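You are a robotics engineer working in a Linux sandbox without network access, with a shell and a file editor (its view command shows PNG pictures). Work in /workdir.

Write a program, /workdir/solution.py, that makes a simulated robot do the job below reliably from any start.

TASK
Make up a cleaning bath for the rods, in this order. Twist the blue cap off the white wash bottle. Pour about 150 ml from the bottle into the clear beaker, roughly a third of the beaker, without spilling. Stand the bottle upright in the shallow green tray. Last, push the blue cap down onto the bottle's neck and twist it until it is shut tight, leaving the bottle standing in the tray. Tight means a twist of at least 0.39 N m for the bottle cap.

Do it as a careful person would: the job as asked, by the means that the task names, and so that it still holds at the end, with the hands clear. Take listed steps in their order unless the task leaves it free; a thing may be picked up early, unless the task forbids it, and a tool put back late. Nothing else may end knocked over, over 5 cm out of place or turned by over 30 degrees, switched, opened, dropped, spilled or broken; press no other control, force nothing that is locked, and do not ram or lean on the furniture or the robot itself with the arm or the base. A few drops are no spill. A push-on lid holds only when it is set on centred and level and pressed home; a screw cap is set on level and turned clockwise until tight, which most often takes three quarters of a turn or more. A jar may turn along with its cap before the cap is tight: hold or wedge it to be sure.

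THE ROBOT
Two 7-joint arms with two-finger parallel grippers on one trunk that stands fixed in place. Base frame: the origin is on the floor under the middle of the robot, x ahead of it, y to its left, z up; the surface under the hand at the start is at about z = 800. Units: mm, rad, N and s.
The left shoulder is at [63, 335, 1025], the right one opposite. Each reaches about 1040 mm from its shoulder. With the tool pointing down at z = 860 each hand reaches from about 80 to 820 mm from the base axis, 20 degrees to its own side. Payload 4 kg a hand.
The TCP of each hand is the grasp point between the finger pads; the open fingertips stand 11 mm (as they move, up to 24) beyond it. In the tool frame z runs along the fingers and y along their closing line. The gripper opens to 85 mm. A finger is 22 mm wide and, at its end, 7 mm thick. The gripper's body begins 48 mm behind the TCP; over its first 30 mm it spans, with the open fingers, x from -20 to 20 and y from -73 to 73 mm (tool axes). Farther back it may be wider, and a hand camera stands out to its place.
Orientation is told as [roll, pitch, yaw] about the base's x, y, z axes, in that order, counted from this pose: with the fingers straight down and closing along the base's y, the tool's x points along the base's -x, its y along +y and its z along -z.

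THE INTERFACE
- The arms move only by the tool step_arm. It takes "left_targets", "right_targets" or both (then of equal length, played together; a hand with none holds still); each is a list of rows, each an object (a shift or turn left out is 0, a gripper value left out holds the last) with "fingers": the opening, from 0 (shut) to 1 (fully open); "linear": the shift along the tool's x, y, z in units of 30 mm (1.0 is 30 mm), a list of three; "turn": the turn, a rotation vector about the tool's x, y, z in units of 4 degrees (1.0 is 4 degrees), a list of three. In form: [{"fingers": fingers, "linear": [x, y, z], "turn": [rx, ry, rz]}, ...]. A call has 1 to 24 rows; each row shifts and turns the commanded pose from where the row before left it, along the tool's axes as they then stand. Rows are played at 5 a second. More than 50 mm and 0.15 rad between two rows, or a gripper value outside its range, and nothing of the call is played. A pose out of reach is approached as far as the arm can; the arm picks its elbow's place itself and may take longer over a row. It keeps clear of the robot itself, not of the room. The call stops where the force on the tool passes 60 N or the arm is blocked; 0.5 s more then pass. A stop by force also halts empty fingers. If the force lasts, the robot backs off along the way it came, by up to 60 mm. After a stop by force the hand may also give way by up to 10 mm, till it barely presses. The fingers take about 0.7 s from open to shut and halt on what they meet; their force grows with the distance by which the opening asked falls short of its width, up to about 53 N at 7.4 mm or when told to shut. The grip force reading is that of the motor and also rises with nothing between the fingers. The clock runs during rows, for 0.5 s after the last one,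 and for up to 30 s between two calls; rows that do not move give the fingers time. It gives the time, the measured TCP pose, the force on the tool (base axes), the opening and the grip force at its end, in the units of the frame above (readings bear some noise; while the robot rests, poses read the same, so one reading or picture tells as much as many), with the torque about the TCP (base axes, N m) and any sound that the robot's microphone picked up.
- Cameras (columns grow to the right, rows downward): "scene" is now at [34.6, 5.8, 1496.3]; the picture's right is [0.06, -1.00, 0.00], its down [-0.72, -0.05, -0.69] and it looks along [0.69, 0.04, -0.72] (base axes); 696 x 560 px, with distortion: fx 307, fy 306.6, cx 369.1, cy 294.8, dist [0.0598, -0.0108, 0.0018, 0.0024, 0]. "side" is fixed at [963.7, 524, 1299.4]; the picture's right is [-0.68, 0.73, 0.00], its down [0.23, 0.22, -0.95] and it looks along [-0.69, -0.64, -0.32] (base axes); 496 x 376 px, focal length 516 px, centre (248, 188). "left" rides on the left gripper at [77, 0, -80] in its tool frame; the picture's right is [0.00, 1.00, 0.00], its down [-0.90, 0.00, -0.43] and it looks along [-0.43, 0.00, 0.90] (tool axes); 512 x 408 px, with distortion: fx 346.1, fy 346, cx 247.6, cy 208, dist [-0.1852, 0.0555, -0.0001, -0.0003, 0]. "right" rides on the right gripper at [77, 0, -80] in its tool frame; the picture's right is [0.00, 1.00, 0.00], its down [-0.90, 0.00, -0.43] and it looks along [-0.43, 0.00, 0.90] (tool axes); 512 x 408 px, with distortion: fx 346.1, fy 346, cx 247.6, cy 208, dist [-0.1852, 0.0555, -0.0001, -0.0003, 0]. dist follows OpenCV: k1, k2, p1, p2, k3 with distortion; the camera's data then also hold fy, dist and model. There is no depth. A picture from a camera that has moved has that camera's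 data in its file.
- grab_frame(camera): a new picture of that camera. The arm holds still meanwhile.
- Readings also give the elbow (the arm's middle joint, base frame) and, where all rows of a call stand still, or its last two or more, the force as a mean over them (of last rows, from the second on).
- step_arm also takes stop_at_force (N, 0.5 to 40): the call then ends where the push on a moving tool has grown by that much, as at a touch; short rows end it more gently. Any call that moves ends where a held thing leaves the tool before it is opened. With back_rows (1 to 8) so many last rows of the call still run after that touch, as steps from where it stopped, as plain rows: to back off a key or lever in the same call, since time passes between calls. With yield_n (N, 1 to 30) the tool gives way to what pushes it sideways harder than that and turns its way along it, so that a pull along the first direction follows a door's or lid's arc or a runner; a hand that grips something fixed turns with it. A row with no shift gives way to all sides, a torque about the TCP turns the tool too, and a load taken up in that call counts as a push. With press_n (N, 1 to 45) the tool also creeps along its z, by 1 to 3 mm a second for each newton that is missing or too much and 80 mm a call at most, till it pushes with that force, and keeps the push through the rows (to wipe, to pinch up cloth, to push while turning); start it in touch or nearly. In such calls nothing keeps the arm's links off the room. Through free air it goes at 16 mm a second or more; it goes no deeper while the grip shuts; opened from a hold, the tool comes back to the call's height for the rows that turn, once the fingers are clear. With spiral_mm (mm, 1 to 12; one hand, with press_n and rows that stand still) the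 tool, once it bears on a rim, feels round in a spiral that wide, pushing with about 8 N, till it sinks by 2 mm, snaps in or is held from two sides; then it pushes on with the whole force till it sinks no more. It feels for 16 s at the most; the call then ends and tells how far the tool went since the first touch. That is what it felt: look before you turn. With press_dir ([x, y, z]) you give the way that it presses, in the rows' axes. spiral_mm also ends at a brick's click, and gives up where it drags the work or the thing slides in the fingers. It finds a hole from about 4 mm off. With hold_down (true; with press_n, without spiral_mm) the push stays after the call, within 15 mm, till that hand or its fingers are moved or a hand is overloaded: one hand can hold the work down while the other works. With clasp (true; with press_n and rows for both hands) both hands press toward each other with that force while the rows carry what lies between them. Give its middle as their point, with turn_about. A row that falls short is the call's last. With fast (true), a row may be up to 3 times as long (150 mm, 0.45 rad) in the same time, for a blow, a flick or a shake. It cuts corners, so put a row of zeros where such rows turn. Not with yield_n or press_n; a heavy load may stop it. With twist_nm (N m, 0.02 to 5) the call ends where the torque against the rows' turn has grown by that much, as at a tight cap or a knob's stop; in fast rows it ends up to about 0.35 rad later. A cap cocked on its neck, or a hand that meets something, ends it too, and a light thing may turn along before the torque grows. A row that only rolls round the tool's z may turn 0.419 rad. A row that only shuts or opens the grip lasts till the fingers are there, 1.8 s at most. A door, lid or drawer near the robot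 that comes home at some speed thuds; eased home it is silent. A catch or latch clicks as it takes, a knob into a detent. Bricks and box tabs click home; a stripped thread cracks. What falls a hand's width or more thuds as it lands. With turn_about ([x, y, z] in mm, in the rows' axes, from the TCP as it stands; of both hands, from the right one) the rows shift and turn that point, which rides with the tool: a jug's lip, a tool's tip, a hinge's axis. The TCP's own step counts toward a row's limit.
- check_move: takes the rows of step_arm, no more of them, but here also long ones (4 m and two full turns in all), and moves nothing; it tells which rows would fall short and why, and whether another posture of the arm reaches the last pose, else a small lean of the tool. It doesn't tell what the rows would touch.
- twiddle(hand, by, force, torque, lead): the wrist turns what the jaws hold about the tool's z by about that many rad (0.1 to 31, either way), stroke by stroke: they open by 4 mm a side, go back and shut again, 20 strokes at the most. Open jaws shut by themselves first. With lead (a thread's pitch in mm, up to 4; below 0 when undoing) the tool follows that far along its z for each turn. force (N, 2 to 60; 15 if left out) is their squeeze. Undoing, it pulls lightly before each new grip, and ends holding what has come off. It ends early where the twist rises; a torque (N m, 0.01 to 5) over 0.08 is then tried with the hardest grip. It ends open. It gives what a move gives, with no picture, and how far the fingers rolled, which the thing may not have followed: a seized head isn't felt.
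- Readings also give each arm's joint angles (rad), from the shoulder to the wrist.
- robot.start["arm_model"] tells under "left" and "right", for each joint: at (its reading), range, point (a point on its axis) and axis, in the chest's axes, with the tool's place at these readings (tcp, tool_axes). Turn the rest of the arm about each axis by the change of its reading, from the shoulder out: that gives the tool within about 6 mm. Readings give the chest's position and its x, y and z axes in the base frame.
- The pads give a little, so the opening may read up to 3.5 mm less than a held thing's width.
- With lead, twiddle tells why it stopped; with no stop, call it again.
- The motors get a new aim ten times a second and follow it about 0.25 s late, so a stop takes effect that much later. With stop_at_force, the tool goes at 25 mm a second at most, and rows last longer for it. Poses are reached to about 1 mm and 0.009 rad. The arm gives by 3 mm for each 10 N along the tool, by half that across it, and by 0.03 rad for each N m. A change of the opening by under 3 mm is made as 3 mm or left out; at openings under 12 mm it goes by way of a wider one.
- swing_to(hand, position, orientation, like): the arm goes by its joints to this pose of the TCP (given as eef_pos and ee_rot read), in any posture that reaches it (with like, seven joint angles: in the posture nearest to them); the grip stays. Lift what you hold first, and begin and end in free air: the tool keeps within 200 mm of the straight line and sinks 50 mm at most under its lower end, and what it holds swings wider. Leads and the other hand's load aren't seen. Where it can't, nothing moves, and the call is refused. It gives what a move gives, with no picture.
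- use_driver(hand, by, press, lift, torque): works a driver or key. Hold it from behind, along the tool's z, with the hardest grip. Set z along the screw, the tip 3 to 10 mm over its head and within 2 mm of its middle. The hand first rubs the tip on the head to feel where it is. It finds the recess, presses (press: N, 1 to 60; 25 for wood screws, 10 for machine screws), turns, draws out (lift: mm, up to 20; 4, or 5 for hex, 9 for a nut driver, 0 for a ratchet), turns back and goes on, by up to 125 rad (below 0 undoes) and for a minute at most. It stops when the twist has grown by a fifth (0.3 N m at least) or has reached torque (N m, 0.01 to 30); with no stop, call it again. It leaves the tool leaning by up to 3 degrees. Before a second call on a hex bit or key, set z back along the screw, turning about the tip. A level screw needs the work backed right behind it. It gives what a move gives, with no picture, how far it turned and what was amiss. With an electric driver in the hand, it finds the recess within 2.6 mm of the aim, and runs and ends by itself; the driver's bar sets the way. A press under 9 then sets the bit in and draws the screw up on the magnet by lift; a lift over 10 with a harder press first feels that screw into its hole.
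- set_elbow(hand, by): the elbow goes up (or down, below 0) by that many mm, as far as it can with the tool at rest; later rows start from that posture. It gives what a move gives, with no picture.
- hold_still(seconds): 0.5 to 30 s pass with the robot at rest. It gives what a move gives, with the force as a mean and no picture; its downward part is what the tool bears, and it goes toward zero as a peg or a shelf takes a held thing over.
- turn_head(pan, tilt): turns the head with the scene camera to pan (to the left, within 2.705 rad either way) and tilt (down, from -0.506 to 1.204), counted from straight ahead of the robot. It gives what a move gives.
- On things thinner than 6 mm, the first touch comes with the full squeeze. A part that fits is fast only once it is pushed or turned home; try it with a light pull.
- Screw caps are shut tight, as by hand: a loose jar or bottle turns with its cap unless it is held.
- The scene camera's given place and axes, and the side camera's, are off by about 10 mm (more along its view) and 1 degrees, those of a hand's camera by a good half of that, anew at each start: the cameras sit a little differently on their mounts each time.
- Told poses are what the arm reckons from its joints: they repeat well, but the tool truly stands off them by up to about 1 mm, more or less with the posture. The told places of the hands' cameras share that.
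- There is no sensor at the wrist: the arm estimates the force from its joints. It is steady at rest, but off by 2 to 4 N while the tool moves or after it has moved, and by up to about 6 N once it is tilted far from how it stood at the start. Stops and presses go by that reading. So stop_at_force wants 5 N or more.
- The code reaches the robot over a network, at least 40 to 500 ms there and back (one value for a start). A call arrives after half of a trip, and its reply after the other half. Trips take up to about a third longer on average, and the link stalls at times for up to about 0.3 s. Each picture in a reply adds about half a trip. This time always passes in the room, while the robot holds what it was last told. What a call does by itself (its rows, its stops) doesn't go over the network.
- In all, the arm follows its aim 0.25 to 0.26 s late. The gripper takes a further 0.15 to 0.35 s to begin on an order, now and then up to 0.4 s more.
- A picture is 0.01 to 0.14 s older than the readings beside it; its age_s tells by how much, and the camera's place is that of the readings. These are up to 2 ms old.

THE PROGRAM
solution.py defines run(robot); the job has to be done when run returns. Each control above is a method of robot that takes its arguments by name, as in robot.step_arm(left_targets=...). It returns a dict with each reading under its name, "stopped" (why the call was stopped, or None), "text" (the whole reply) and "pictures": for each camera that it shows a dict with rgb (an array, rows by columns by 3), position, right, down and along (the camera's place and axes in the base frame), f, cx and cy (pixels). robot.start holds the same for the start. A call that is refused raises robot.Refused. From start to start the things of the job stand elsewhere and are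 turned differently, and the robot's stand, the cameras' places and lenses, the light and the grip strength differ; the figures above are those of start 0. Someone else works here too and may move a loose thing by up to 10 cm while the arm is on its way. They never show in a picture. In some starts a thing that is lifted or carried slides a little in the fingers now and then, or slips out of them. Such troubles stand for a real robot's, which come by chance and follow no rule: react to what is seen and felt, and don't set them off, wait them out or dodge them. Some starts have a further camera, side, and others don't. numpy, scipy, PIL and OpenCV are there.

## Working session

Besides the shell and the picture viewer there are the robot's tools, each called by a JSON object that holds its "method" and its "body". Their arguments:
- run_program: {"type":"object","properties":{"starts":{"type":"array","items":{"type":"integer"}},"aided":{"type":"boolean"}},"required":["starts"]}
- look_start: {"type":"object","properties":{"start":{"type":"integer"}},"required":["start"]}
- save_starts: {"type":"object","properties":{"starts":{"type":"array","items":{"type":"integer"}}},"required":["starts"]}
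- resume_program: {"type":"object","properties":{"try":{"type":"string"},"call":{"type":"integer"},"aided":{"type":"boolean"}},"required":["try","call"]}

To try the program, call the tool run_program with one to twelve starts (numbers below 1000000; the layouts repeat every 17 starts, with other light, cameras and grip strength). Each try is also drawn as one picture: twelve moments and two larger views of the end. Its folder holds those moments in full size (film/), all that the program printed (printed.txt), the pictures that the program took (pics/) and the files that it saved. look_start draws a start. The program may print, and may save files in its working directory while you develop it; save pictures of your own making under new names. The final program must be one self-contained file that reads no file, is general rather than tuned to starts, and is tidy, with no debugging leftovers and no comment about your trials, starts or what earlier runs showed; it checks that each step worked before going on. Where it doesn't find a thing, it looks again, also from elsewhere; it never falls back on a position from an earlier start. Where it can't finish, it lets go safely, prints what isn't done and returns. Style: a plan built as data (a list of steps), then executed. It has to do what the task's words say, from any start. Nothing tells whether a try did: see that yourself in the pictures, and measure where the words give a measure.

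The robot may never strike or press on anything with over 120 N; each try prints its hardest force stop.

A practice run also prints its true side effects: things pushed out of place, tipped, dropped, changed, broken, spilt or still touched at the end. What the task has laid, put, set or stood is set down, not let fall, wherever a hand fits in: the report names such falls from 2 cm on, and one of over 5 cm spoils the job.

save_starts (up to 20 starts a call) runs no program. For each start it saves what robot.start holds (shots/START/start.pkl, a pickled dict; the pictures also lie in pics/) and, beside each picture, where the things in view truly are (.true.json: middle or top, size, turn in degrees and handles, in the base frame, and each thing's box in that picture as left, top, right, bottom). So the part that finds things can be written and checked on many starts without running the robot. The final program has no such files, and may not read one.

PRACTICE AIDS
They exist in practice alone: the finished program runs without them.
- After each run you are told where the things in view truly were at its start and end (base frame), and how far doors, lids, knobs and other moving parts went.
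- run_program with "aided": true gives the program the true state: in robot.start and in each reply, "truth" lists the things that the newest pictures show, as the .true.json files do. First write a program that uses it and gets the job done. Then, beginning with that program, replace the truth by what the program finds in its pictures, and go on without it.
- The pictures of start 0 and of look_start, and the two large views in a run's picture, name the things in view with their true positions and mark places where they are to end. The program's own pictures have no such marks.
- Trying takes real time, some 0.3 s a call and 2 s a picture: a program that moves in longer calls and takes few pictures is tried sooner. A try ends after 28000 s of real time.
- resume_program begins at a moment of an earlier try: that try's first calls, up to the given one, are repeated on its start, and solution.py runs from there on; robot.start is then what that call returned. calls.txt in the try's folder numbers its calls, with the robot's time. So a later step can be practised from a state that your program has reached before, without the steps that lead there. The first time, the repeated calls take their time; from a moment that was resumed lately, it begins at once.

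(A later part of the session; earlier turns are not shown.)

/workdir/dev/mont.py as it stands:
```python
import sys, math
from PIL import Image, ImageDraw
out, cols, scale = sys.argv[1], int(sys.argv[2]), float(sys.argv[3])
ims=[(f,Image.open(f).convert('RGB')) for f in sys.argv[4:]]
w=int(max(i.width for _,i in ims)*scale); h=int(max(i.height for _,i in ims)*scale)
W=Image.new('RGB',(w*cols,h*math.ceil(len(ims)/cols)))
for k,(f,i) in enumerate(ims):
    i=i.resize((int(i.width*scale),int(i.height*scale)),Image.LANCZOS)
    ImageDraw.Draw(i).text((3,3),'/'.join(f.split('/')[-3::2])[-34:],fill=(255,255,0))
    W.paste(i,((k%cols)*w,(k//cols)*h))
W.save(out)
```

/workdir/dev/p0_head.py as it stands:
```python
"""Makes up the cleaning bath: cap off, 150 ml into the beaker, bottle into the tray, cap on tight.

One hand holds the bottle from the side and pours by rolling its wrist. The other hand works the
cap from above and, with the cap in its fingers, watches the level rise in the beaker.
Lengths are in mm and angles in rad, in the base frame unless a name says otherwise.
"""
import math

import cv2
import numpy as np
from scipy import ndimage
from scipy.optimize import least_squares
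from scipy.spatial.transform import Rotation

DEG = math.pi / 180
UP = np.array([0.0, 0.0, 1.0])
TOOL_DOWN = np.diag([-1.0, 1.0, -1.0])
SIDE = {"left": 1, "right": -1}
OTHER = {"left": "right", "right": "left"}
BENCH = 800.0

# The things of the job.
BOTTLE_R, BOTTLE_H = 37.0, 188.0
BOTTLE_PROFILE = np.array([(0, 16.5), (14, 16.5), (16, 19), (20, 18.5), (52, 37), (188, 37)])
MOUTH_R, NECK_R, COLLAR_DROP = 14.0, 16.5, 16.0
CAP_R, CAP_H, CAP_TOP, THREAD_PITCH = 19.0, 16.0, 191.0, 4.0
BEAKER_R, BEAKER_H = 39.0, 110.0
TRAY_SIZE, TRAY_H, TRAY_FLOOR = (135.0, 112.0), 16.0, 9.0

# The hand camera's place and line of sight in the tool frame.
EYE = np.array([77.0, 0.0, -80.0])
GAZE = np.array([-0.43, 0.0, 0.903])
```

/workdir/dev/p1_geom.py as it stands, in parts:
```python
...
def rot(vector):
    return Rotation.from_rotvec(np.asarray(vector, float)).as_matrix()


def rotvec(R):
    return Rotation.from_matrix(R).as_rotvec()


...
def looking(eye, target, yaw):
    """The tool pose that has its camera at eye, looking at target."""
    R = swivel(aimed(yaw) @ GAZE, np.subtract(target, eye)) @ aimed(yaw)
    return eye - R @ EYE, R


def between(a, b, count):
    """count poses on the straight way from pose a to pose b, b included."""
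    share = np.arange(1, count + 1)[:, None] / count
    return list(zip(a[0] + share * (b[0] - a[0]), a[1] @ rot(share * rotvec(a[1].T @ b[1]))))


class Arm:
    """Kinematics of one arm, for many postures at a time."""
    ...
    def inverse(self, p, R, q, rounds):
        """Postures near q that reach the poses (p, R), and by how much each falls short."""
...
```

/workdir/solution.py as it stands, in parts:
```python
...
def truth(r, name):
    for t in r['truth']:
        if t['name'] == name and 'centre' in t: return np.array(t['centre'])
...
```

```bash
cd /workdir/dev; cat > p2_view.py <<'E'
# ---------------------------------------------------------------- pictures

class View:
    """One picture with the geometry of the camera that took it."""

    def __init__(self, camera, picture):
        self.camera = camera
        self.rgb = np.asarray(picture["rgb"])
        told = np.array([picture[k] for k in ("right", "down", "along")], float)
        self.told = np.array(picture["position"], float), Rotation.from_matrix(told).as_matrix()
        self.origin, self.axes = self.told
        f = picture["f"]
        self.K = np.array([[f, 0, picture["cx"]], [0, picture.get("fy", f), picture["cy"]], [0, 0, 1.0]])
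        self.dist = np.array(picture.get("dist", np.zeros(5)), float)
        self.tone = cv2.GaussianBlur(np.log(self.rgb.astype(np.float32) + 20), (0, 0), 0.8)

    def correct(self, mount):
        """Takes in how the camera sits off its told place: a shift and a turn, in its own axes."""
        self.origin = self.told[0] + mount[:3] @ self.told[1]
        self.axes = rot(mount[3:]) @ self.told[1]
        return self

    def project(self, points):
        c = (np.asarray(points, float) - self.origin) @ self.axes.T
        z = np.maximum(c[..., 2], 1e-3)
        x, y = c[..., 0] / z, c[..., 1] / z
        r2 = np.minimum(x * x + y * y, 3.0)
        k1, k2, p1, p2, k3 = self.dist
        gain = 1 + r2 * (k1 + r2 * (k2 + r2 * k3))
        u = x * gain + 2 * p1 * x * y + p2 * (r2 + 2 * x * x)
        v = y * gain + p1 * (r2 + 2 * y * y) + 2 * p2 * x * y
        return np.stack([u * self.K[0, 0] + self.K[0, 2], v * self.K[1, 1] + self.K[1, 2]], -1)

    def slopes(self, pixels):
        """The lines of sight through pixels, in the camera's axes, one unit deep."""
        pixels = np.asarray(pixels, float).reshape(-1, 1, 2)
        flat = cv2.undistortPointsIter(pixels, self.K, self.dist, None, None, (cv2.TERM_CRITERIA_COUNT, 20, 0))
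        return np.c_[flat.reshape(-1, 2), np.ones(len(pixels))]

    def on_level(self, pixels, z):
        rays = self.slopes(pixels) @ self.axes
        return self.origin + rays * ((z - self.origin[2]) / np.minimum(rays[:, 2:], -1e-3))

    def sample(self, image, points):
        """The values of image where the points show, 0 outside the picture."""
        pixels = self.project(points).astype(np.float32)
        count = pixels.size // 2
        table = np.resize(pixels.reshape(-1, 2), (count // 1024 + 1, 1024, 2))
        values = cv2.remap(image, table, None, cv2.INTER_LINEAR)
        return values.reshape(-1, *image.shape[2:])[:count].reshape(*pixels.shape[:-1], *image.shape[2:])


E
cat > devhook.py <<'E'


# ======== dev hook (not part of the final program)
import json as _json, builtins as _b, time as _time, traceback as _tb
np.set_printoptions(precision=1, suppress=True, linewidth=220)
_LOG = open('log.txt', 'w')
def log(*a): _b.print(*a, file=_LOG, flush=True)
def print(*a): _b.print(*a); log('PRINT', *a)
class _Proxy:
    def __init__(self, robot):
        self._r = robot; self.start = robot.start; self.Refused = robot.Refused; self.n = 0; self.truth = {}; self.pics = 0
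        self._note(robot.start)
        import pickle; pickle.dump({k: v for k, v in robot.start.items() if k != 'pictures'}, open('start.pkl', 'wb'))
    def _note(self, r):
        for t in r.get('truth') or []:
            if 'centre' in t: self.truth[t['name']] = t
    def __getattr__(self, name):
        def f(**kw):
            self.n += 1
            try: r = getattr(self._r, name)(**kw)
            except self._r.Refused as e:
                log(self.n, name, 'REFUSED', e); raise
            self._note(r)
            opts = {k: (len(v) if k.endswith('targets') else np.round(v, 2).tolist() if isinstance(v, list) else v) for k, v in kw.items()}
            if name == 'grab_frame':
                self.pics += 1
                T = {t['name'].split()[-1]: (t['centre'], t['tilt']) for t in r.get('truth') or [] if 'centre' in t and t['name'] in ('tool wash bottle', 'bottle cap', 'cleaning beaker', 'green rod tray')}
                log(self.n, 'PIC', self.pics, kw['camera'], _json.dumps(T))
            elif name == 'check_move': log(self.n, name, r['text'][:160].replace('\n', ' | '))
            else:
                hs = [h for h in SIDE if h + '_targets' in kw or kw.get('hand') == h]
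                log(self.n, name, r['time_s'], opts, ('STOP ' + r['stopped'][:90]) if r['stopped'] else '', r.get('sound', ''), r.get('fingers rolled', ''),
                    *[f"\n      {h[0]} {r[h+'_eef_pos']} {r[h+'_ee_rot']} F{r[h+'_contact_force']} Tz{r[h+'_torque'][2]} o{r[h+'_opening']} g{r[h+'_finger_force']} q{np.round(r[h+'_joint angles'], 2).tolist()}" for h in hs])
                for l in r['text'].split('\n'):
                    if not l.startswith(('left_', 'right_', 'chest', 'head', 'time_s', 'left joints', 'right joints', 'stopped', 'strokes', 'fingers rolled')): log('      >>', l[:200])
            return r
        return f
_run = run
def run(robot):
    global PROXY
    PROXY = _Proxy(robot); t = _time.process_time()
    try: _run(PROXY)
    except Exception:
        log(_tb.format_exc()); raise
    finally: log('cpu', _time.process_time() - t)
E
cat > e8.py <<'E'
SURVEY = [((340, 180, 1230), (640, 60), 20), ((400, 160, 1230), (400, 10), 85), ((560, 260, 1220), (680, 230), 110), ((520, 330, 1200), (400, 300), 170)]
def rows(a, way):
    out=[]
    for b in way:
        out.append({'linear':(a[1].T@(b[0]-a[0])/30).tolist(),'turn':(rotvec(a[1].T@b[1])/(4*DEG)).tolist()}); a=b
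    return out
def run(robot):
    S=robot.start; cur={}
    robot.turn_head(pan=0.0,tilt=0.85)
    def sp(h,i):
        k=SIDE[h]; eye,t,yaw=SURVEY[i]
        return looking(np.array(eye)*[1,k,1.],np.array([t[0],t[1]*k,800.]),k*yaw*DEG)
    for h in SIDE:
        A=Arm(S['arm_model'][h], np.array(S['chest position'])); p,R=sp(h,0)
        q,e=A.inverse(p[None],R[None],np.array([[0.3,0.2,0,1.5,0,1.4,2.5]]),20)
        robot.swing_to(hand=h,position=p.tolist(),orientation=Rotation.from_matrix(R@TOOL_DOWN).as_euler('xyz').tolist(),like=q[0].tolist())
    for i in range(4):
        if i: robot.step_arm(**{h+'_targets':rows(sp(h,i-1),between(sp(h,i-1),sp(h,i),12)) for h in SIDE})
        for h in SIDE: robot.grab_frame(camera=h)
    robot.grab_frame(camera='scene')
E
cat p0_head.py p1_geom.py p2_view.py e8.py devhook.py > ../solution.py
```

```text
(no output)
```

{"method": "run_program", "body": {"starts": [18,20,21,24,25,27,28,32], "aided": true}}

```text
start 18: the program ran to its end; ended at 20 s after 15 calls; force stops 0; side effects: none; picture: runs/009_start18/film.png
truly, at the start (base frame, mm): tool wash bottle middle [681.0, -38.0, 894.0], turned 34.0 degrees; cleaning beaker middle [756.0, 189.0, 855.0], turned 93.0 degrees; green rod tray top [529.0, 67.0, 804.0], turned 44.0 degrees; carbide rod blank middle [385.0, -376.0, 894.0], turned 180.0 degrees; bottle cap middle [681.0, -38.0, 983.0], turned 34.0 degrees; carbide rod blank middle [469.0, -377.0, 894.0], turned 180.0 degrees; oil felt tin middle [330.0, 258.0, 808.0], turned 180.0 degrees; carbide rod blank middle [385.0, -418.0, 894.0], turned -110.0 degrees; felt oiling block middle [340.0, 378.0, 812.0], turned -165.0 degrees; carbide rod blank middle [385.0, -460.0, 894.0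], turned -40.0 degrees
truly, at the end (base frame, mm): tool wash bottle middle [681.0, -38.0, 894.0], turned 34.0 degrees; cleaning beaker middle [756.0, 189.0, 855.0], turned 93.0 degrees; green rod tray top [529.0, 67.0, 804.0], turned 44.0 degrees; carbide rod blank middle [469.0, -377.0, 894.0], turned 180.0 degrees; carbide rod blank middle [385.0, -376.0, 894.0], turned 180.0 degrees; carbide rod blank middle [385.0, -418.0, 894.0], turned -110.0 degrees; carbide rod blank middle [385.0, -460.0, 894.0], turned -40.0 degrees; aluminium rod pallet middle [432.0, -419.0, 833.0], turned 180.0 degrees; bench brush middle [567.0, 397.0, 822.0], turned -160.0 degrees; ruby tipped master pin middle [325.0, -450.0, 852.0], turned 180.0 degrees; felt oiling block middle [340.0, 378.0, 812.0], turned -165.0 degrees; rubber stamp middle [350.0, 450.0, 839.0], turned -100.0 degrees; oil felt tin middle [330.0, 258.0, 808.0], turned 180.0 degrees; master pin stand middle [325.0, -450.0, 820.0], turned 180.0 degrees; bottle cap middle [681.0, -38.0, 983.0], turned 34.0 degrees; marker pen middle [600.0, 540.0, 809.0], turned -168.0 degrees

start 20: the program ran to its end; ended at 15 s after 15 calls; force stops 0; side effects: none; picture: runs/009_start20/film.png
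truly, at the start (base frame, mm): tool wash bottle middle [788.0, -75.0, 894.0], turned -36.0 degrees; cleaning beaker middle [656.0, 110.0, 855.0], turned -143.0 degrees; green rod tray top [562.0, -111.0, 804.0], turned 112.0 degrees; carbide rod blank middle [469.0, -377.0, 894.0], turned 180.0 degrees; carbide rod blank middle [385.0, -376.0, 894.0], turned 180.0 degrees; carbide rod blank middle [385.0, -418.0, 894.0], turned -110.0 degrees; green rod tray middle [562.0, -111.0, 808.0], turned 112.0 degrees; carbide rod blank middle [385.0, -460.0, 894.0], turned -40.0 degrees; aluminium rod pallet middle [432.0, -419.0, 833.0], turned 180.0 degrees; bottle cap middle [788.0, -75.0, 983.0], turned -36.0 degrees; oil felt tin middle [376.0, 180.0, 808.0], turned 180.0 degrees; ruby tipped master pin middle [325.0, -450.0, 852.0], turned 180.0 degrees; master pin stand middle [325.0, -450.0, 820.0], turned 180.0 degrees; felt oiling block middle [386.0, 300.0, 812.0], turned -165.0 degrees; steel setting block middle [732.0, -232.0, 811.0], turned 180.0 degrees
truly, at the end (base frame, mm): tool wash bottle middle [788.0, -75.0, 894.0], turned -36.0 degrees; cleaning beaker middle [656.0, 110.0, 855.0], turned -143.0 degrees; green rod tray top [562.0, -111.0, 804.0], turned 112.0 degrees; carbide rod blank middle [469.0, -377.0, 894.0], turned 180.0 degrees; carbide rod blank middle [385.0, -376.0, 894.0], turned 180.0 degrees; carbide rod blank middle [385.0, -418.0, 894.0], turned -110.0 degrees; carbide rod blank middle [385.0, -460.0, 894.0], turned -40.0 degrees; aluminium rod pallet middle [432.0, -419.0, 833.0], turned 180.0 degrees; bench brush middle [567.0, 397.0, 822.0], turned -160.0 degrees; felt oiling block middle [386.0, 300.0, 812.0], turned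 -165.0 degrees; ruby tipped master pin middle [325.0, -450.0, 852.0], turned 180.0 degrees; rubber stamp middle [350.0, 450.0, 839.0], turned -100.0 degrees; master pin stand middle [325.0, -450.0, 820.0], turned 180.0 degrees; oil felt tin middle [376.0, 180.0, 808.0], turned 180.0 degrees; green rod tray middle [562.0, -111.0, 808.0], turned 112.0 degrees; marker pen middle [600.0, 540.0, 809.0], turned -168.0 degrees

start 21: the program ran to its end; ended at 23 s after 15 calls; force stops 0; side effects: none; picture: runs/009_start21/film.png
truly, at the start (base frame, mm): tool wash bottle middle [648.0, -81.0, 894.0], turned 159.0 degrees; cleaning beaker middle [546.0, 144.0, 855.0], turned -66.0 degrees; green rod tray top [298.0, -152.0, 804.0], turned -157.0 degrees; bottle cap middle [648.0, -81.0, 983.0], turned 159.0 degrees; carbide rod blank middle [419.0, -376.0, 894.0], turned -180.0 degrees; carbide rod blank middle [335.0, -376.0, 894.0], turned -180.0 degrees; carbide rod blank middle [335.0, -418.0, 894.0], turned -110.0 degrees; green rod tray middle [298.0, -152.0, 808.0], turned -157.0 degrees; felt oiling block middle [290.0, 145.0, 812.0], turned -165.0 degrees; aluminium rod pallet middle [382.0, -418.0, 833.0], turned -180.0 degrees; carbide rod blank middle [335.0, -460.0, 894.0], turned -40.0 degrees; oil felt tin middle [280.0, 25.0, 808.0], turned -180.0 degrees; ruby tipped master pin middle [275.0, -450.0, 852.0], turned -180.0 degrees; steel setting block middle [682.0, -232.0, 811.0], turned -180.0 degrees; master pin stand middle [275.0, -450.0, 820.0], turned -180.0 degrees
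truly, at the end (base frame, mm): tool wash bottle middle [648.0, -81.0, 894.0], turned 159.0 degrees; cleaning beaker middle [546.0, 144.0, 855.0], turned -66.0 degrees; green rod tray top [298.0, -152.0, 804.0], turned -157.0 degrees; carbide rod blank middle [419.0, -376.0, 894.0], turned -180.0 degrees; carbide rod blank middle [335.0, -376.0, 894.0], turned -180.0 degrees; carbide rod blank middle [335.0, -418.0, 894.0], turned -110.0 degrees; carbide rod blank middle [335.0, -460.0, 894.0], turned -40.0 degrees; aluminium rod pallet middle [382.0, -418.0, 833.0], turned -180.0 degrees; bench brush middle [517.0, 397.0, 822.0], turned -160.0 degrees; bottle cap middle [648.0, -81.0, 983.0], turned 159.0 degrees; ruby tipped master pin middle [275.0, -450.0, 852.0], turned -180.0 degrees; rubber stamp middle [300.0, 450.0, 839.0], turned -100.0 degrees; master pin stand middle [275.0, -450.0, 820.0], turned -180.0 degrees; marker pen middle [550.0, 540.0, 809.0], turned -168.0 degrees; green rod tray middle [298.0, -152.0, 808.0], turned -157.0 degrees; steel setting block middle [682.0, -232.0, 811.0], turned -180.0 degrees
truly, parts that move: station power selector turns from 0 (shut) to 60 (open) degrees: 60 at the start, 60 to 60 on the way, 60 at the end; demag button slides from 0 (shut) to 4 (open) mm: -0 at the start, -0 to -0 on the way, -0 at the end; reset button slides from 0 (shut) to 4 (open) mm: -0 at the start, -0 to -0 on the way, -0 at the end

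start 24: the program ran to its end; ended at 19 s after 15 calls; force stops 0; side effects: none; picture: runs/009_start24/film.png
truly, at the start (base frame, mm): tool wash bottle middle [559.0, -232.0, 894.0], turned 133.0 degrees; cleaning beaker middle [594.0, -85.0, 855.0], turned -115.0 degrees; green rod tray top [376.0, -158.0, 804.0], turned -175.0 degrees; bottle cap middle [559.0, -232.0, 983.0], turned 133.0 degrees; carbide rod blank middle [385.0, -426.0, 894.0], turned 180.0 degrees; oil felt tin middle [330.0, -22.0, 808.0], turned 180.0 degrees; felt oiling block middle [340.0, 98.0, 812.0], turned -165.0 degrees; carbide rod blank middle [469.0, -427.0, 894.0], turned 180.0 degrees; carbide rod blank middle [385.0, -468.0, 894.0], turned -110.0 degrees; green rod tray middle [376.0, -158.0, 808.0], turned -175.0 degrees; carbide rod blank middle [385.0, -510.0, 894.0], turned -40.0 degrees; aluminium rod pallet middle [432.0, -469.0, 833.0], turned 180.0 degrees; ruby tipped master pin middle [325.0, -500.0, 852.0], turned 180.0 degrees
truly, at the end (base frame, mm): tool wash bottle middle [559.0, -232.0, 894.0], turned 133.0 degrees; cleaning beaker middle [594.0, -85.0, 855.0], turned -115.0 degrees; green rod tray top [376.0, -158.0, 804.0], turned -175.0 degrees; bottle cap middle [559.0, -232.0, 983.0], turned 133.0 degrees; carbide rod blank middle [469.0, -427.0, 894.0], turned 180.0 degrees; carbide rod blank middle [385.0, -426.0, 894.0], turned 180.0 degrees; carbide rod blank middle [385.0, -468.0, 894.0], turned -110.0 degrees; carbide rod blank middle [385.0, -510.0, 894.0], turned -40.0 degrees; bench brush middle [567.0, 347.0, 822.0], turned -160.0 degrees; aluminium rod pallet middle [432.0, -469.0, 833.0], turned 180.0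 degrees; rubber stamp middle [350.0, 400.0, 839.0], turned -100.0 degrees; ruby tipped master pin middle [325.0, -500.0, 852.0], turned 180.0 degrees; green rod tray middle [376.0, -158.0, 808.0], turned -175.0 degrees; master pin stand middle [325.0, -500.0, 820.0], turned 180.0 degrees; marker pen middle [600.0, 490.0, 809.0], turned -168.0 degrees; ink pad lid middle [365.0, 527.0, 803.0], turned to 180.0 degrees (shut 0.0, open 180.0)
truly, parts that move: station power selector turns from 0 (shut) to 60 (open) degrees: 60 at the start, 60 to 60 on the way, 60 at the end; ink pad lid turns from 0 (shut) to 180 (open) degrees: 180 at the start, 180 to 180 on the way, 180 at the end

start 25: the program ran to its end; ended at 15 s after 15 calls; force stops 0; side effects: none; picture: runs/009_start25/film.png
truly, at the start (base frame, mm): tool wash bottle middle [475.0, 4.0, 894.0], turned -8.0 degrees; cleaning beaker middle [644.0, 136.0, 855.0], turned -61.0 degrees; green rod tray top [468.0, 153.0, 804.0], turned 93.0 degrees; bottle cap middle [475.0, 4.0, 983.0], turned -8.0 degrees; carbide rod blank middle [419.0, -326.0, 894.0], turned 180.0 degrees; carbide rod blank middle [335.0, -326.0, 894.0], turned 180.0 degrees; carbide rod blank middle [335.0, -368.0, 894.0], turned -110.0 degrees; steel setting block middle [682.0, -182.0, 811.0], turned 180.0 degrees; green rod tray middle [468.0, 153.0, 808.0], turned 93.0 degrees; aluminium rod pallet middle [382.0, -368.0, 833.0], turned 180.0 degrees; carbide rod blank middle [335.0, -410.0, 894.0], turned -40.0 degrees; oil felt tin middle [280.0, 299.0, 808.0], turned 180.0 degrees
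truly, at the end (base frame, mm): tool wash bottle middle [475.0, 4.0, 894.0], turned -8.0 degrees; cleaning beaker middle [644.0, 136.0, 855.0], turned -61.0 degrees; green rod tray top [468.0, 153.0, 804.0], turned 93.0 degrees; carbide rod blank middle [419.0, -326.0, 894.0], turned 180.0 degrees; carbide rod blank middle [335.0, -326.0, 894.0], turned 180.0 degrees; carbide rod blank middle [335.0, -368.0, 894.0], turned -110.0 degrees; carbide rod blank middle [335.0, -410.0, 894.0], turned -40.0 degrees; aluminium rod pallet middle [382.0, -368.0, 833.0], turned 180.0 degrees; bench brush middle [517.0, 447.0, 822.0], turned -160.0 degrees; ruby tipped master pin middle [275.0, -400.0, 852.0], turned 180.0 degrees; bottle cap middle [475.0, 4.0, 983.0], turned -8.0 degrees; master pin stand middle [275.0, -400.0, 820.0], turned 180.0 degrees; oil felt tin middle [280.0, 299.0, 808.0], turned 180.0 degrees; green rod tray middle [468.0, 153.0, 808.0], turned 93.0 degrees; felt oiling block middle [290.0, 419.0, 812.0], turned -165.0 degrees; rubber stamp middle [300.0, 500.0, 839.0], turned -100.0 degrees
truly, parts that move: station power selector turns from 0 (shut) to 60 (open) degrees: 60 at the start, 60 to 60 on the way, 60 at the end; demag button slides from 0 (shut) to 4 (open) mm: -0 at the start, -0 to -0 on the way, -0 at the end; reset button slides from 0 (shut) to 4 (open) mm: -0 at the start, -0 to -0 on the way, -0 at the end

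start 27: the program ran to its end; ended at 19 s after 15 calls; force stops 0; side effects: none; picture: runs/009_start27/film.png
truly, at the start (base frame, mm): tool wash bottle middle [572.0, -85.0, 894.0], turned -139.0 degrees; cleaning beaker middle [309.0, 6.0, 855.0], turned 93.0 degrees; green rod tray top [369.0, -181.0, 804.0], turned 64.0 degrees; bottle cap middle [572.0, -85.0, 983.0], turned -139.0 degrees; oil felt tin middle [280.0, 131.0, 808.0], turned 180.0 degrees; felt oiling block middle [290.0, 251.0, 812.0], turned -165.0 degrees; carbide rod blank middle [335.0, -376.0, 894.0], turned 180.0 degrees; bench brush middle [517.0, 397.0, 822.0], turned -160.0 degrees; carbide rod blank middle [419.0, -376.0, 894.0], turned 180.0 degrees; carbide rod blank middle [335.0, -418.0, 894.0], turned -110.0 degrees; carbide rod blank middle [335.0, -460.0, 894.0], turned -40.0 degrees; green rod tray middle [369.0, -181.0, 808.0], turned 64.0 degrees; aluminium rod pallet middle [382.0, -418.0, 833.0], turned 180.0 degrees; rubber stamp middle [300.0, 450.0, 839.0], turned -100.0 degrees
truly, at the end (base frame, mm): tool wash bottle middle [572.0, -85.0, 894.0], turned -139.0 degrees; cleaning beaker middle [309.0, 6.0, 855.0], turned 93.0 degrees; green rod tray top [369.0, -181.0, 804.0], turned 64.0 degrees; carbide rod blank middle [419.0, -376.0, 894.0], turned 180.0 degrees; carbide rod blank middle [335.0, -376.0, 894.0], turned 180.0 degrees; carbide rod blank middle [335.0, -418.0, 894.0], turned -110.0 degrees; carbide rod blank middle [335.0, -460.0, 894.0], turned -40.0 degrees; aluminium rod pallet middle [382.0, -418.0, 833.0], turned 180.0 degrees; bench brush middle [517.0, 397.0, 822.0], turned -160.0 degrees; bottle cap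 middle [572.0, -85.0, 983.0], turned -139.0 degrees; ruby tipped master pin middle [275.0, -450.0, 852.0], turned 180.0 degrees; rubber stamp middle [300.0, 450.0, 839.0], turned -100.0 degrees; felt oiling block middle [290.0, 251.0, 812.0], turned -165.0 degrees; green rod tray middle [369.0, -181.0, 808.0], turned 64.0 degrees; master pin stand middle [275.0, -450.0, 820.0], turned 180.0 degrees; marker pen middle [550.0, 540.0, 809.0], turned -168.0 degrees
truly, parts that move: station power selector turns from 0 (shut) to 60 (open) degrees: 60 at the start, 60 to 60 on the way, 60 at the end; demag button slides from 0 (shut) to 4 (open) mm: -0 at the start, -0 to -0 on the way, -0 at the end

start 28: the program ran to its end; ended at 19 s after 15 calls; force stops 0; side effects: none; picture: runs/009_start28/film.png
truly, at the start (base frame, mm): tool wash bottle middle [601.0, 1.0, 894.0], turned 66.0 degrees; cleaning beaker middle [738.0, 41.0, 855.0], turned -74.0 degrees; green rod tray top [559.0, -173.0, 804.0], turned -73.0 degrees; bottle cap middle [601.0, 1.0, 983.0], turned 66.0 degrees; oil felt tin middle [516.0, 180.0, 808.0], turned -180.0 degrees; felt oiling block middle [526.0, 300.0, 812.0], turned -165.0 degrees; carbide rod blank middle [385.0, -376.0, 894.0], turned -180.0 degrees; carbide rod blank middle [469.0, -376.0, 894.0], turned -180.0 degrees; carbide rod blank middle [385.0, -418.0, 894.0], turned -110.0 degrees; bench brush middle [567.0, 397.0, 822.0], turned -160.0 degrees; green rod tray middle [559.0, -173.0, 808.0], turned -73.0 degrees; carbide rod blank middle [385.0, -460.0, 894.0], turned -40.0 degrees; aluminium rod pallet middle [432.0, -418.0, 833.0], turned -180.0 degrees; rubber stamp middle [350.0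, 450.0, 839.0], turned -100.0 degrees; ruby tipped master pin middle [325.0, -450.0, 852.0], turned -180.0 degrees
truly, at the end (base frame, mm): tool wash bottle middle [601.0, 1.0, 894.0], turned 66.0 degrees; cleaning beaker middle [738.0, 41.0, 855.0], turned -74.0 degrees; green rod tray top [559.0, -173.0, 804.0], turned -73.0 degrees; carbide rod blank middle [469.0, -376.0, 894.0], turned -180.0 degrees; carbide rod blank middle [385.0, -376.0, 894.0], turned -180.0 degrees; carbide rod blank middle [385.0, -418.0, 894.0], turned -110.0 degrees; carbide rod blank middle [385.0, -460.0, 894.0], turned -40.0 degrees; aluminium rod pallet middle [432.0, -418.0, 833.0], turned -180.0 degrees; bench brush middle [567.0, 397.0, 822.0], turned -160.0 degrees; felt oiling block middle [526.0, 300.0, 812.0], turned -165.0 degrees; ruby tipped master pin middle [325.0, -450.0, 852.0], turned -180.0 degrees; rubber stamp middle [350.0, 450.0, 839.0], turned -100.0 degrees; master pin stand middle [325.0, -450.0, 820.0], turned -180.0 degrees; oil felt tin middle [516.0, 180.0, 808.0], turned -180.0 degrees; green rod tray middle [559.0, -173.0, 808.0], turned -73.0 degrees; bottle cap middle [601.0, 1.0, 983.0], turned 66.0 degrees

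start 32: the program ran to its end; ended at 18 s after 15 calls; force stops 0; side effects: none; picture: runs/009_start32/film.png
truly, at the start (base frame, mm): tool wash bottle middle [559.0, 14.0, 894.0], turned -83.0 degrees; cleaning beaker middle [675.0, 23.0, 855.0], turned 116.0 degrees; green rod tray top [367.0, -202.0, 804.0], turned -95.0 degrees; bottle cap middle [559.0, 14.0, 983.0], turned -83.0 degrees; green rod tray middle [367.0, -202.0, 808.0], turned -95.0 degrees; oil felt tin middle [457.0, 130.0, 808.0], turned 180.0 degrees; felt oiling block middle [467.0, 250.0, 812.0], turned -165.0 degrees; carbide rod blank middle [385.0, -426.0, 894.0], turned 180.0 degrees; carbide rod blank middle [469.0, -427.0, 894.0], turned 180.0 degrees; rubber stamp middle [350.0, 400.0, 839.0], turned -100.0 degrees; carbide rod blank middle [385.0, -468.0, 894.0], turned -110.0 degrees; bench brush middle [567.0, 347.0, 822.0], turned -160.0 degrees
truly, at the end (base frame, mm): tool wash bottle middle [559.0, 14.0, 894.0], turned -83.0 degrees; cleaning beaker middle [675.0, 23.0, 855.0], turned 116.0 degrees; green rod tray top [367.0, -202.0, 804.0], turned -95.0 degrees; carbide rod blank middle [469.0, -427.0, 894.0], turned 180.0 degrees; carbide rod blank middle [385.0, -426.0, 894.0], turned 180.0 degrees; carbide rod blank middle [385.0, -468.0, 894.0], turned -110.0 degrees; carbide rod blank middle [385.0, -510.0, 894.0], turned -40.0 degrees; bench brush middle [567.0, 347.0, 822.0], turned -160.0 degrees; aluminium rod pallet middle [432.0, -469.0, 833.0], turned 180.0 degrees; felt oiling block middle [467.0, 250.0, 812.0], turned -165.0 degrees; rubber stamp middle [350.0, 400.0, 839.0], turned -100.0 degrees; ruby tipped master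 pin middle [325.0, -500.0, 852.0], turned 180.0 degrees; green rod tray middle [367.0, -202.0, 808.0], turned -95.0 degrees; bottle cap middle [559.0, 14.0, 983.0], turned -83.0 degrees; master pin stand middle [325.0, -500.0, 820.0], turned 180.0 degrees; oil felt tin middle [457.0, 130.0, 808.0], turned 180.0 degrees
```

```bash
cd /workdir/runs; cut -c1-230 009_start24/log.txt; python3 /workdir/dev/mont.py /workdir/pics/a.png 3 0.85 $(ls 009_start28/pics/*.png | tail -n 9)
```

```text
1 turn_head 1.1 {'pan': 0.0, 'tilt': 0.85}   
2 swing_to 3.7 {'hand': 'left', 'position': [427.48, 167.43, 1162.79], 'orientation': [-0.37, -0.09, 0.19], 'like': [0.17, 0.03, -0.01, 1.53, -0.31, 1.38, 2.82]}    
      l [427.8, 167.8, 1163.4] [-0.37, -0.096, 0.189] F[1.2, 1.3, -0.2] Tz0.04 o85.2 g0.0 q[0.16, 0.02, -0.02, 1.53, -0.32, 1.37, 2.83]
3 swing_to 8.7 {'hand': 'right', 'position': [427.48, -167.43, 1162.79], 'orientation': [0.37, -0.09, -0.19], 'like': [0.17, 0.03, -0.01, 1.53, -0.31, 1.38, 2.82]}    
      r [427.3, -167.6, 1162.5] [0.365, -0.094, -0.19] F[-0.8, 0.2, 1.7] Tz0.12 o85.2 g0.0 q[0.52, 0.02, 0.35, 1.54, -0.32, 1.38, 2.83]
4 PIC 1 left {"bottle": [[559.0, -232.0, 894.0], 0], "beaker": [[594.0, -85.0, 855.0], 0], "cap": [[559.0, -232.0, 983.0], 0], "tray": [[376.0, -158.0, 808.0], 0]}
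5 PIC 2 right {"bottle": [[559.0, -232.0, 894.0], 0], "beaker": [[594.0, -85.0, 855.0], 0], "cap": [[559.0, -232.0, 983.0], 0], "tray": [[376.0, -158.0, 808.0], 0]}
6 step_arm 12.0 {'left_targets': 12, 'right_targets': 12}    
      l [403.3, 158.6, 1119.1] [-0.045, 0.78, 1.45] F[0.7, 2.0, 0.0] Tz0.05 o85.2 g0.1 q[-0.01, 0.14, 0.14, 1.76, -0.78, 1.48, 2.0] 
      r [403.6, -158.2, 1118.4] [0.042, 0.777, -1.454] F[-1.6, 2.2, 1.7] Tz-0.07 o85.2 g0.0 q[0.31, 0.15, 0.51, 1.77, -0.82, 1.52, 2.04]
7 PIC 3 left {"bottle": [[559.0, -232.0, 894.0], 0], "beaker": [[594.0, -85.0, 855.0], 0], "cap": [[559.0, -232.0, 983.0], 0], "tray": [[376.0, -158.0, 808.0], 0]}
8 PIC 4 right {"bottle": [[559.0, -232.0, 894.0], 0], "beaker": [[594.0, -85.0, 855.0], 0], "cap": [[559.0, -232.0, 983.0], 0], "tray": [[376.0, -158.0, 808.0], 0]}
9 step_arm 15.3 {'left_targets': 12, 'right_targets': 12}    
      l [579.4, 286.1, 1113.2] [-0.286, 0.573, 1.725] F[0.3, 3.1, -0.3] Tz-0.32 o85.2 g0.0 q[-0.07, 0.27, 0.24, 1.52, -0.71, 1.2, 1.84] 
      r [580.1, -286.7, 1114.0] [0.293, 0.576, -1.721] F[-0.1, 1.3, 1.0] Tz-0.13 o85.2 g0.0 q[0.22, 0.3, 0.65, 1.53, -0.83, 1.28, 1.94]
10 PIC 5 left {"bottle": [[559.0, -232.0, 894.0], 0], "beaker": [[594.0, -85.0, 855.0], 0], "cap": [[559.0, -232.0, 983.0], 0], "tray": [[376.0, -158.0, 808.0], 0]}
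11 PIC 6 right {"bottle": [[559.0, -232.0, 894.0], 0], "beaker": [[594.0, -85.0, 855.0], 0], "cap": [[559.0, -232.0, 983.0], 0], "tray": [[376.0, -158.0, 808.0], 0]}
12 step_arm 18.6 {'left_targets': 12, 'right_targets': 12}    
      l [456.4, 327.7, 1108.4] [0.112, 0.164, 3.031] F[0.0, 1.8, -0.4] Tz-0.07 o85.2 g0.1 q[0.19, 0.09, 0.34, 1.59, -0.18, 1.34, 0.29] 
      r [456.2, -327.6, 1109.1] [-0.111, 0.164, -3.03] F[1.1, 0.3, 0.3] Tz-0.07 o85.2 g0.1 q[0.57, 0.1, 0.77, 1.6, -0.23, 1.36, 0.35]
13 PIC 7 left {"bottle": [[559.0, -232.0, 894.0], 0], "beaker": [[594.0, -85.0, 855.0], 0], "cap": [[559.0, -232.0, 983.0], 0], "tray": [[376.0, -158.0, 808.0], 0]}
14 PIC 8 right {"bottle": [[559.0, -232.0, 894.0], 0], "beaker": [[594.0, -85.0, 855.0], 0], "cap": [[559.0, -232.0, 983.0], 0], "tray": [[376.0, -158.0, 808.0], 0]}
15 PIC 9 scene {"bottle": [[559.0, -232.0, 894.0], 0], "beaker": [[594.0, -85.0, 855.0], 0], "cap": [[559.0, -232.0, 983.0], 0], "tray": [[376.0, -158.0, 808.0], 0]}
cpu 0.205054214
```

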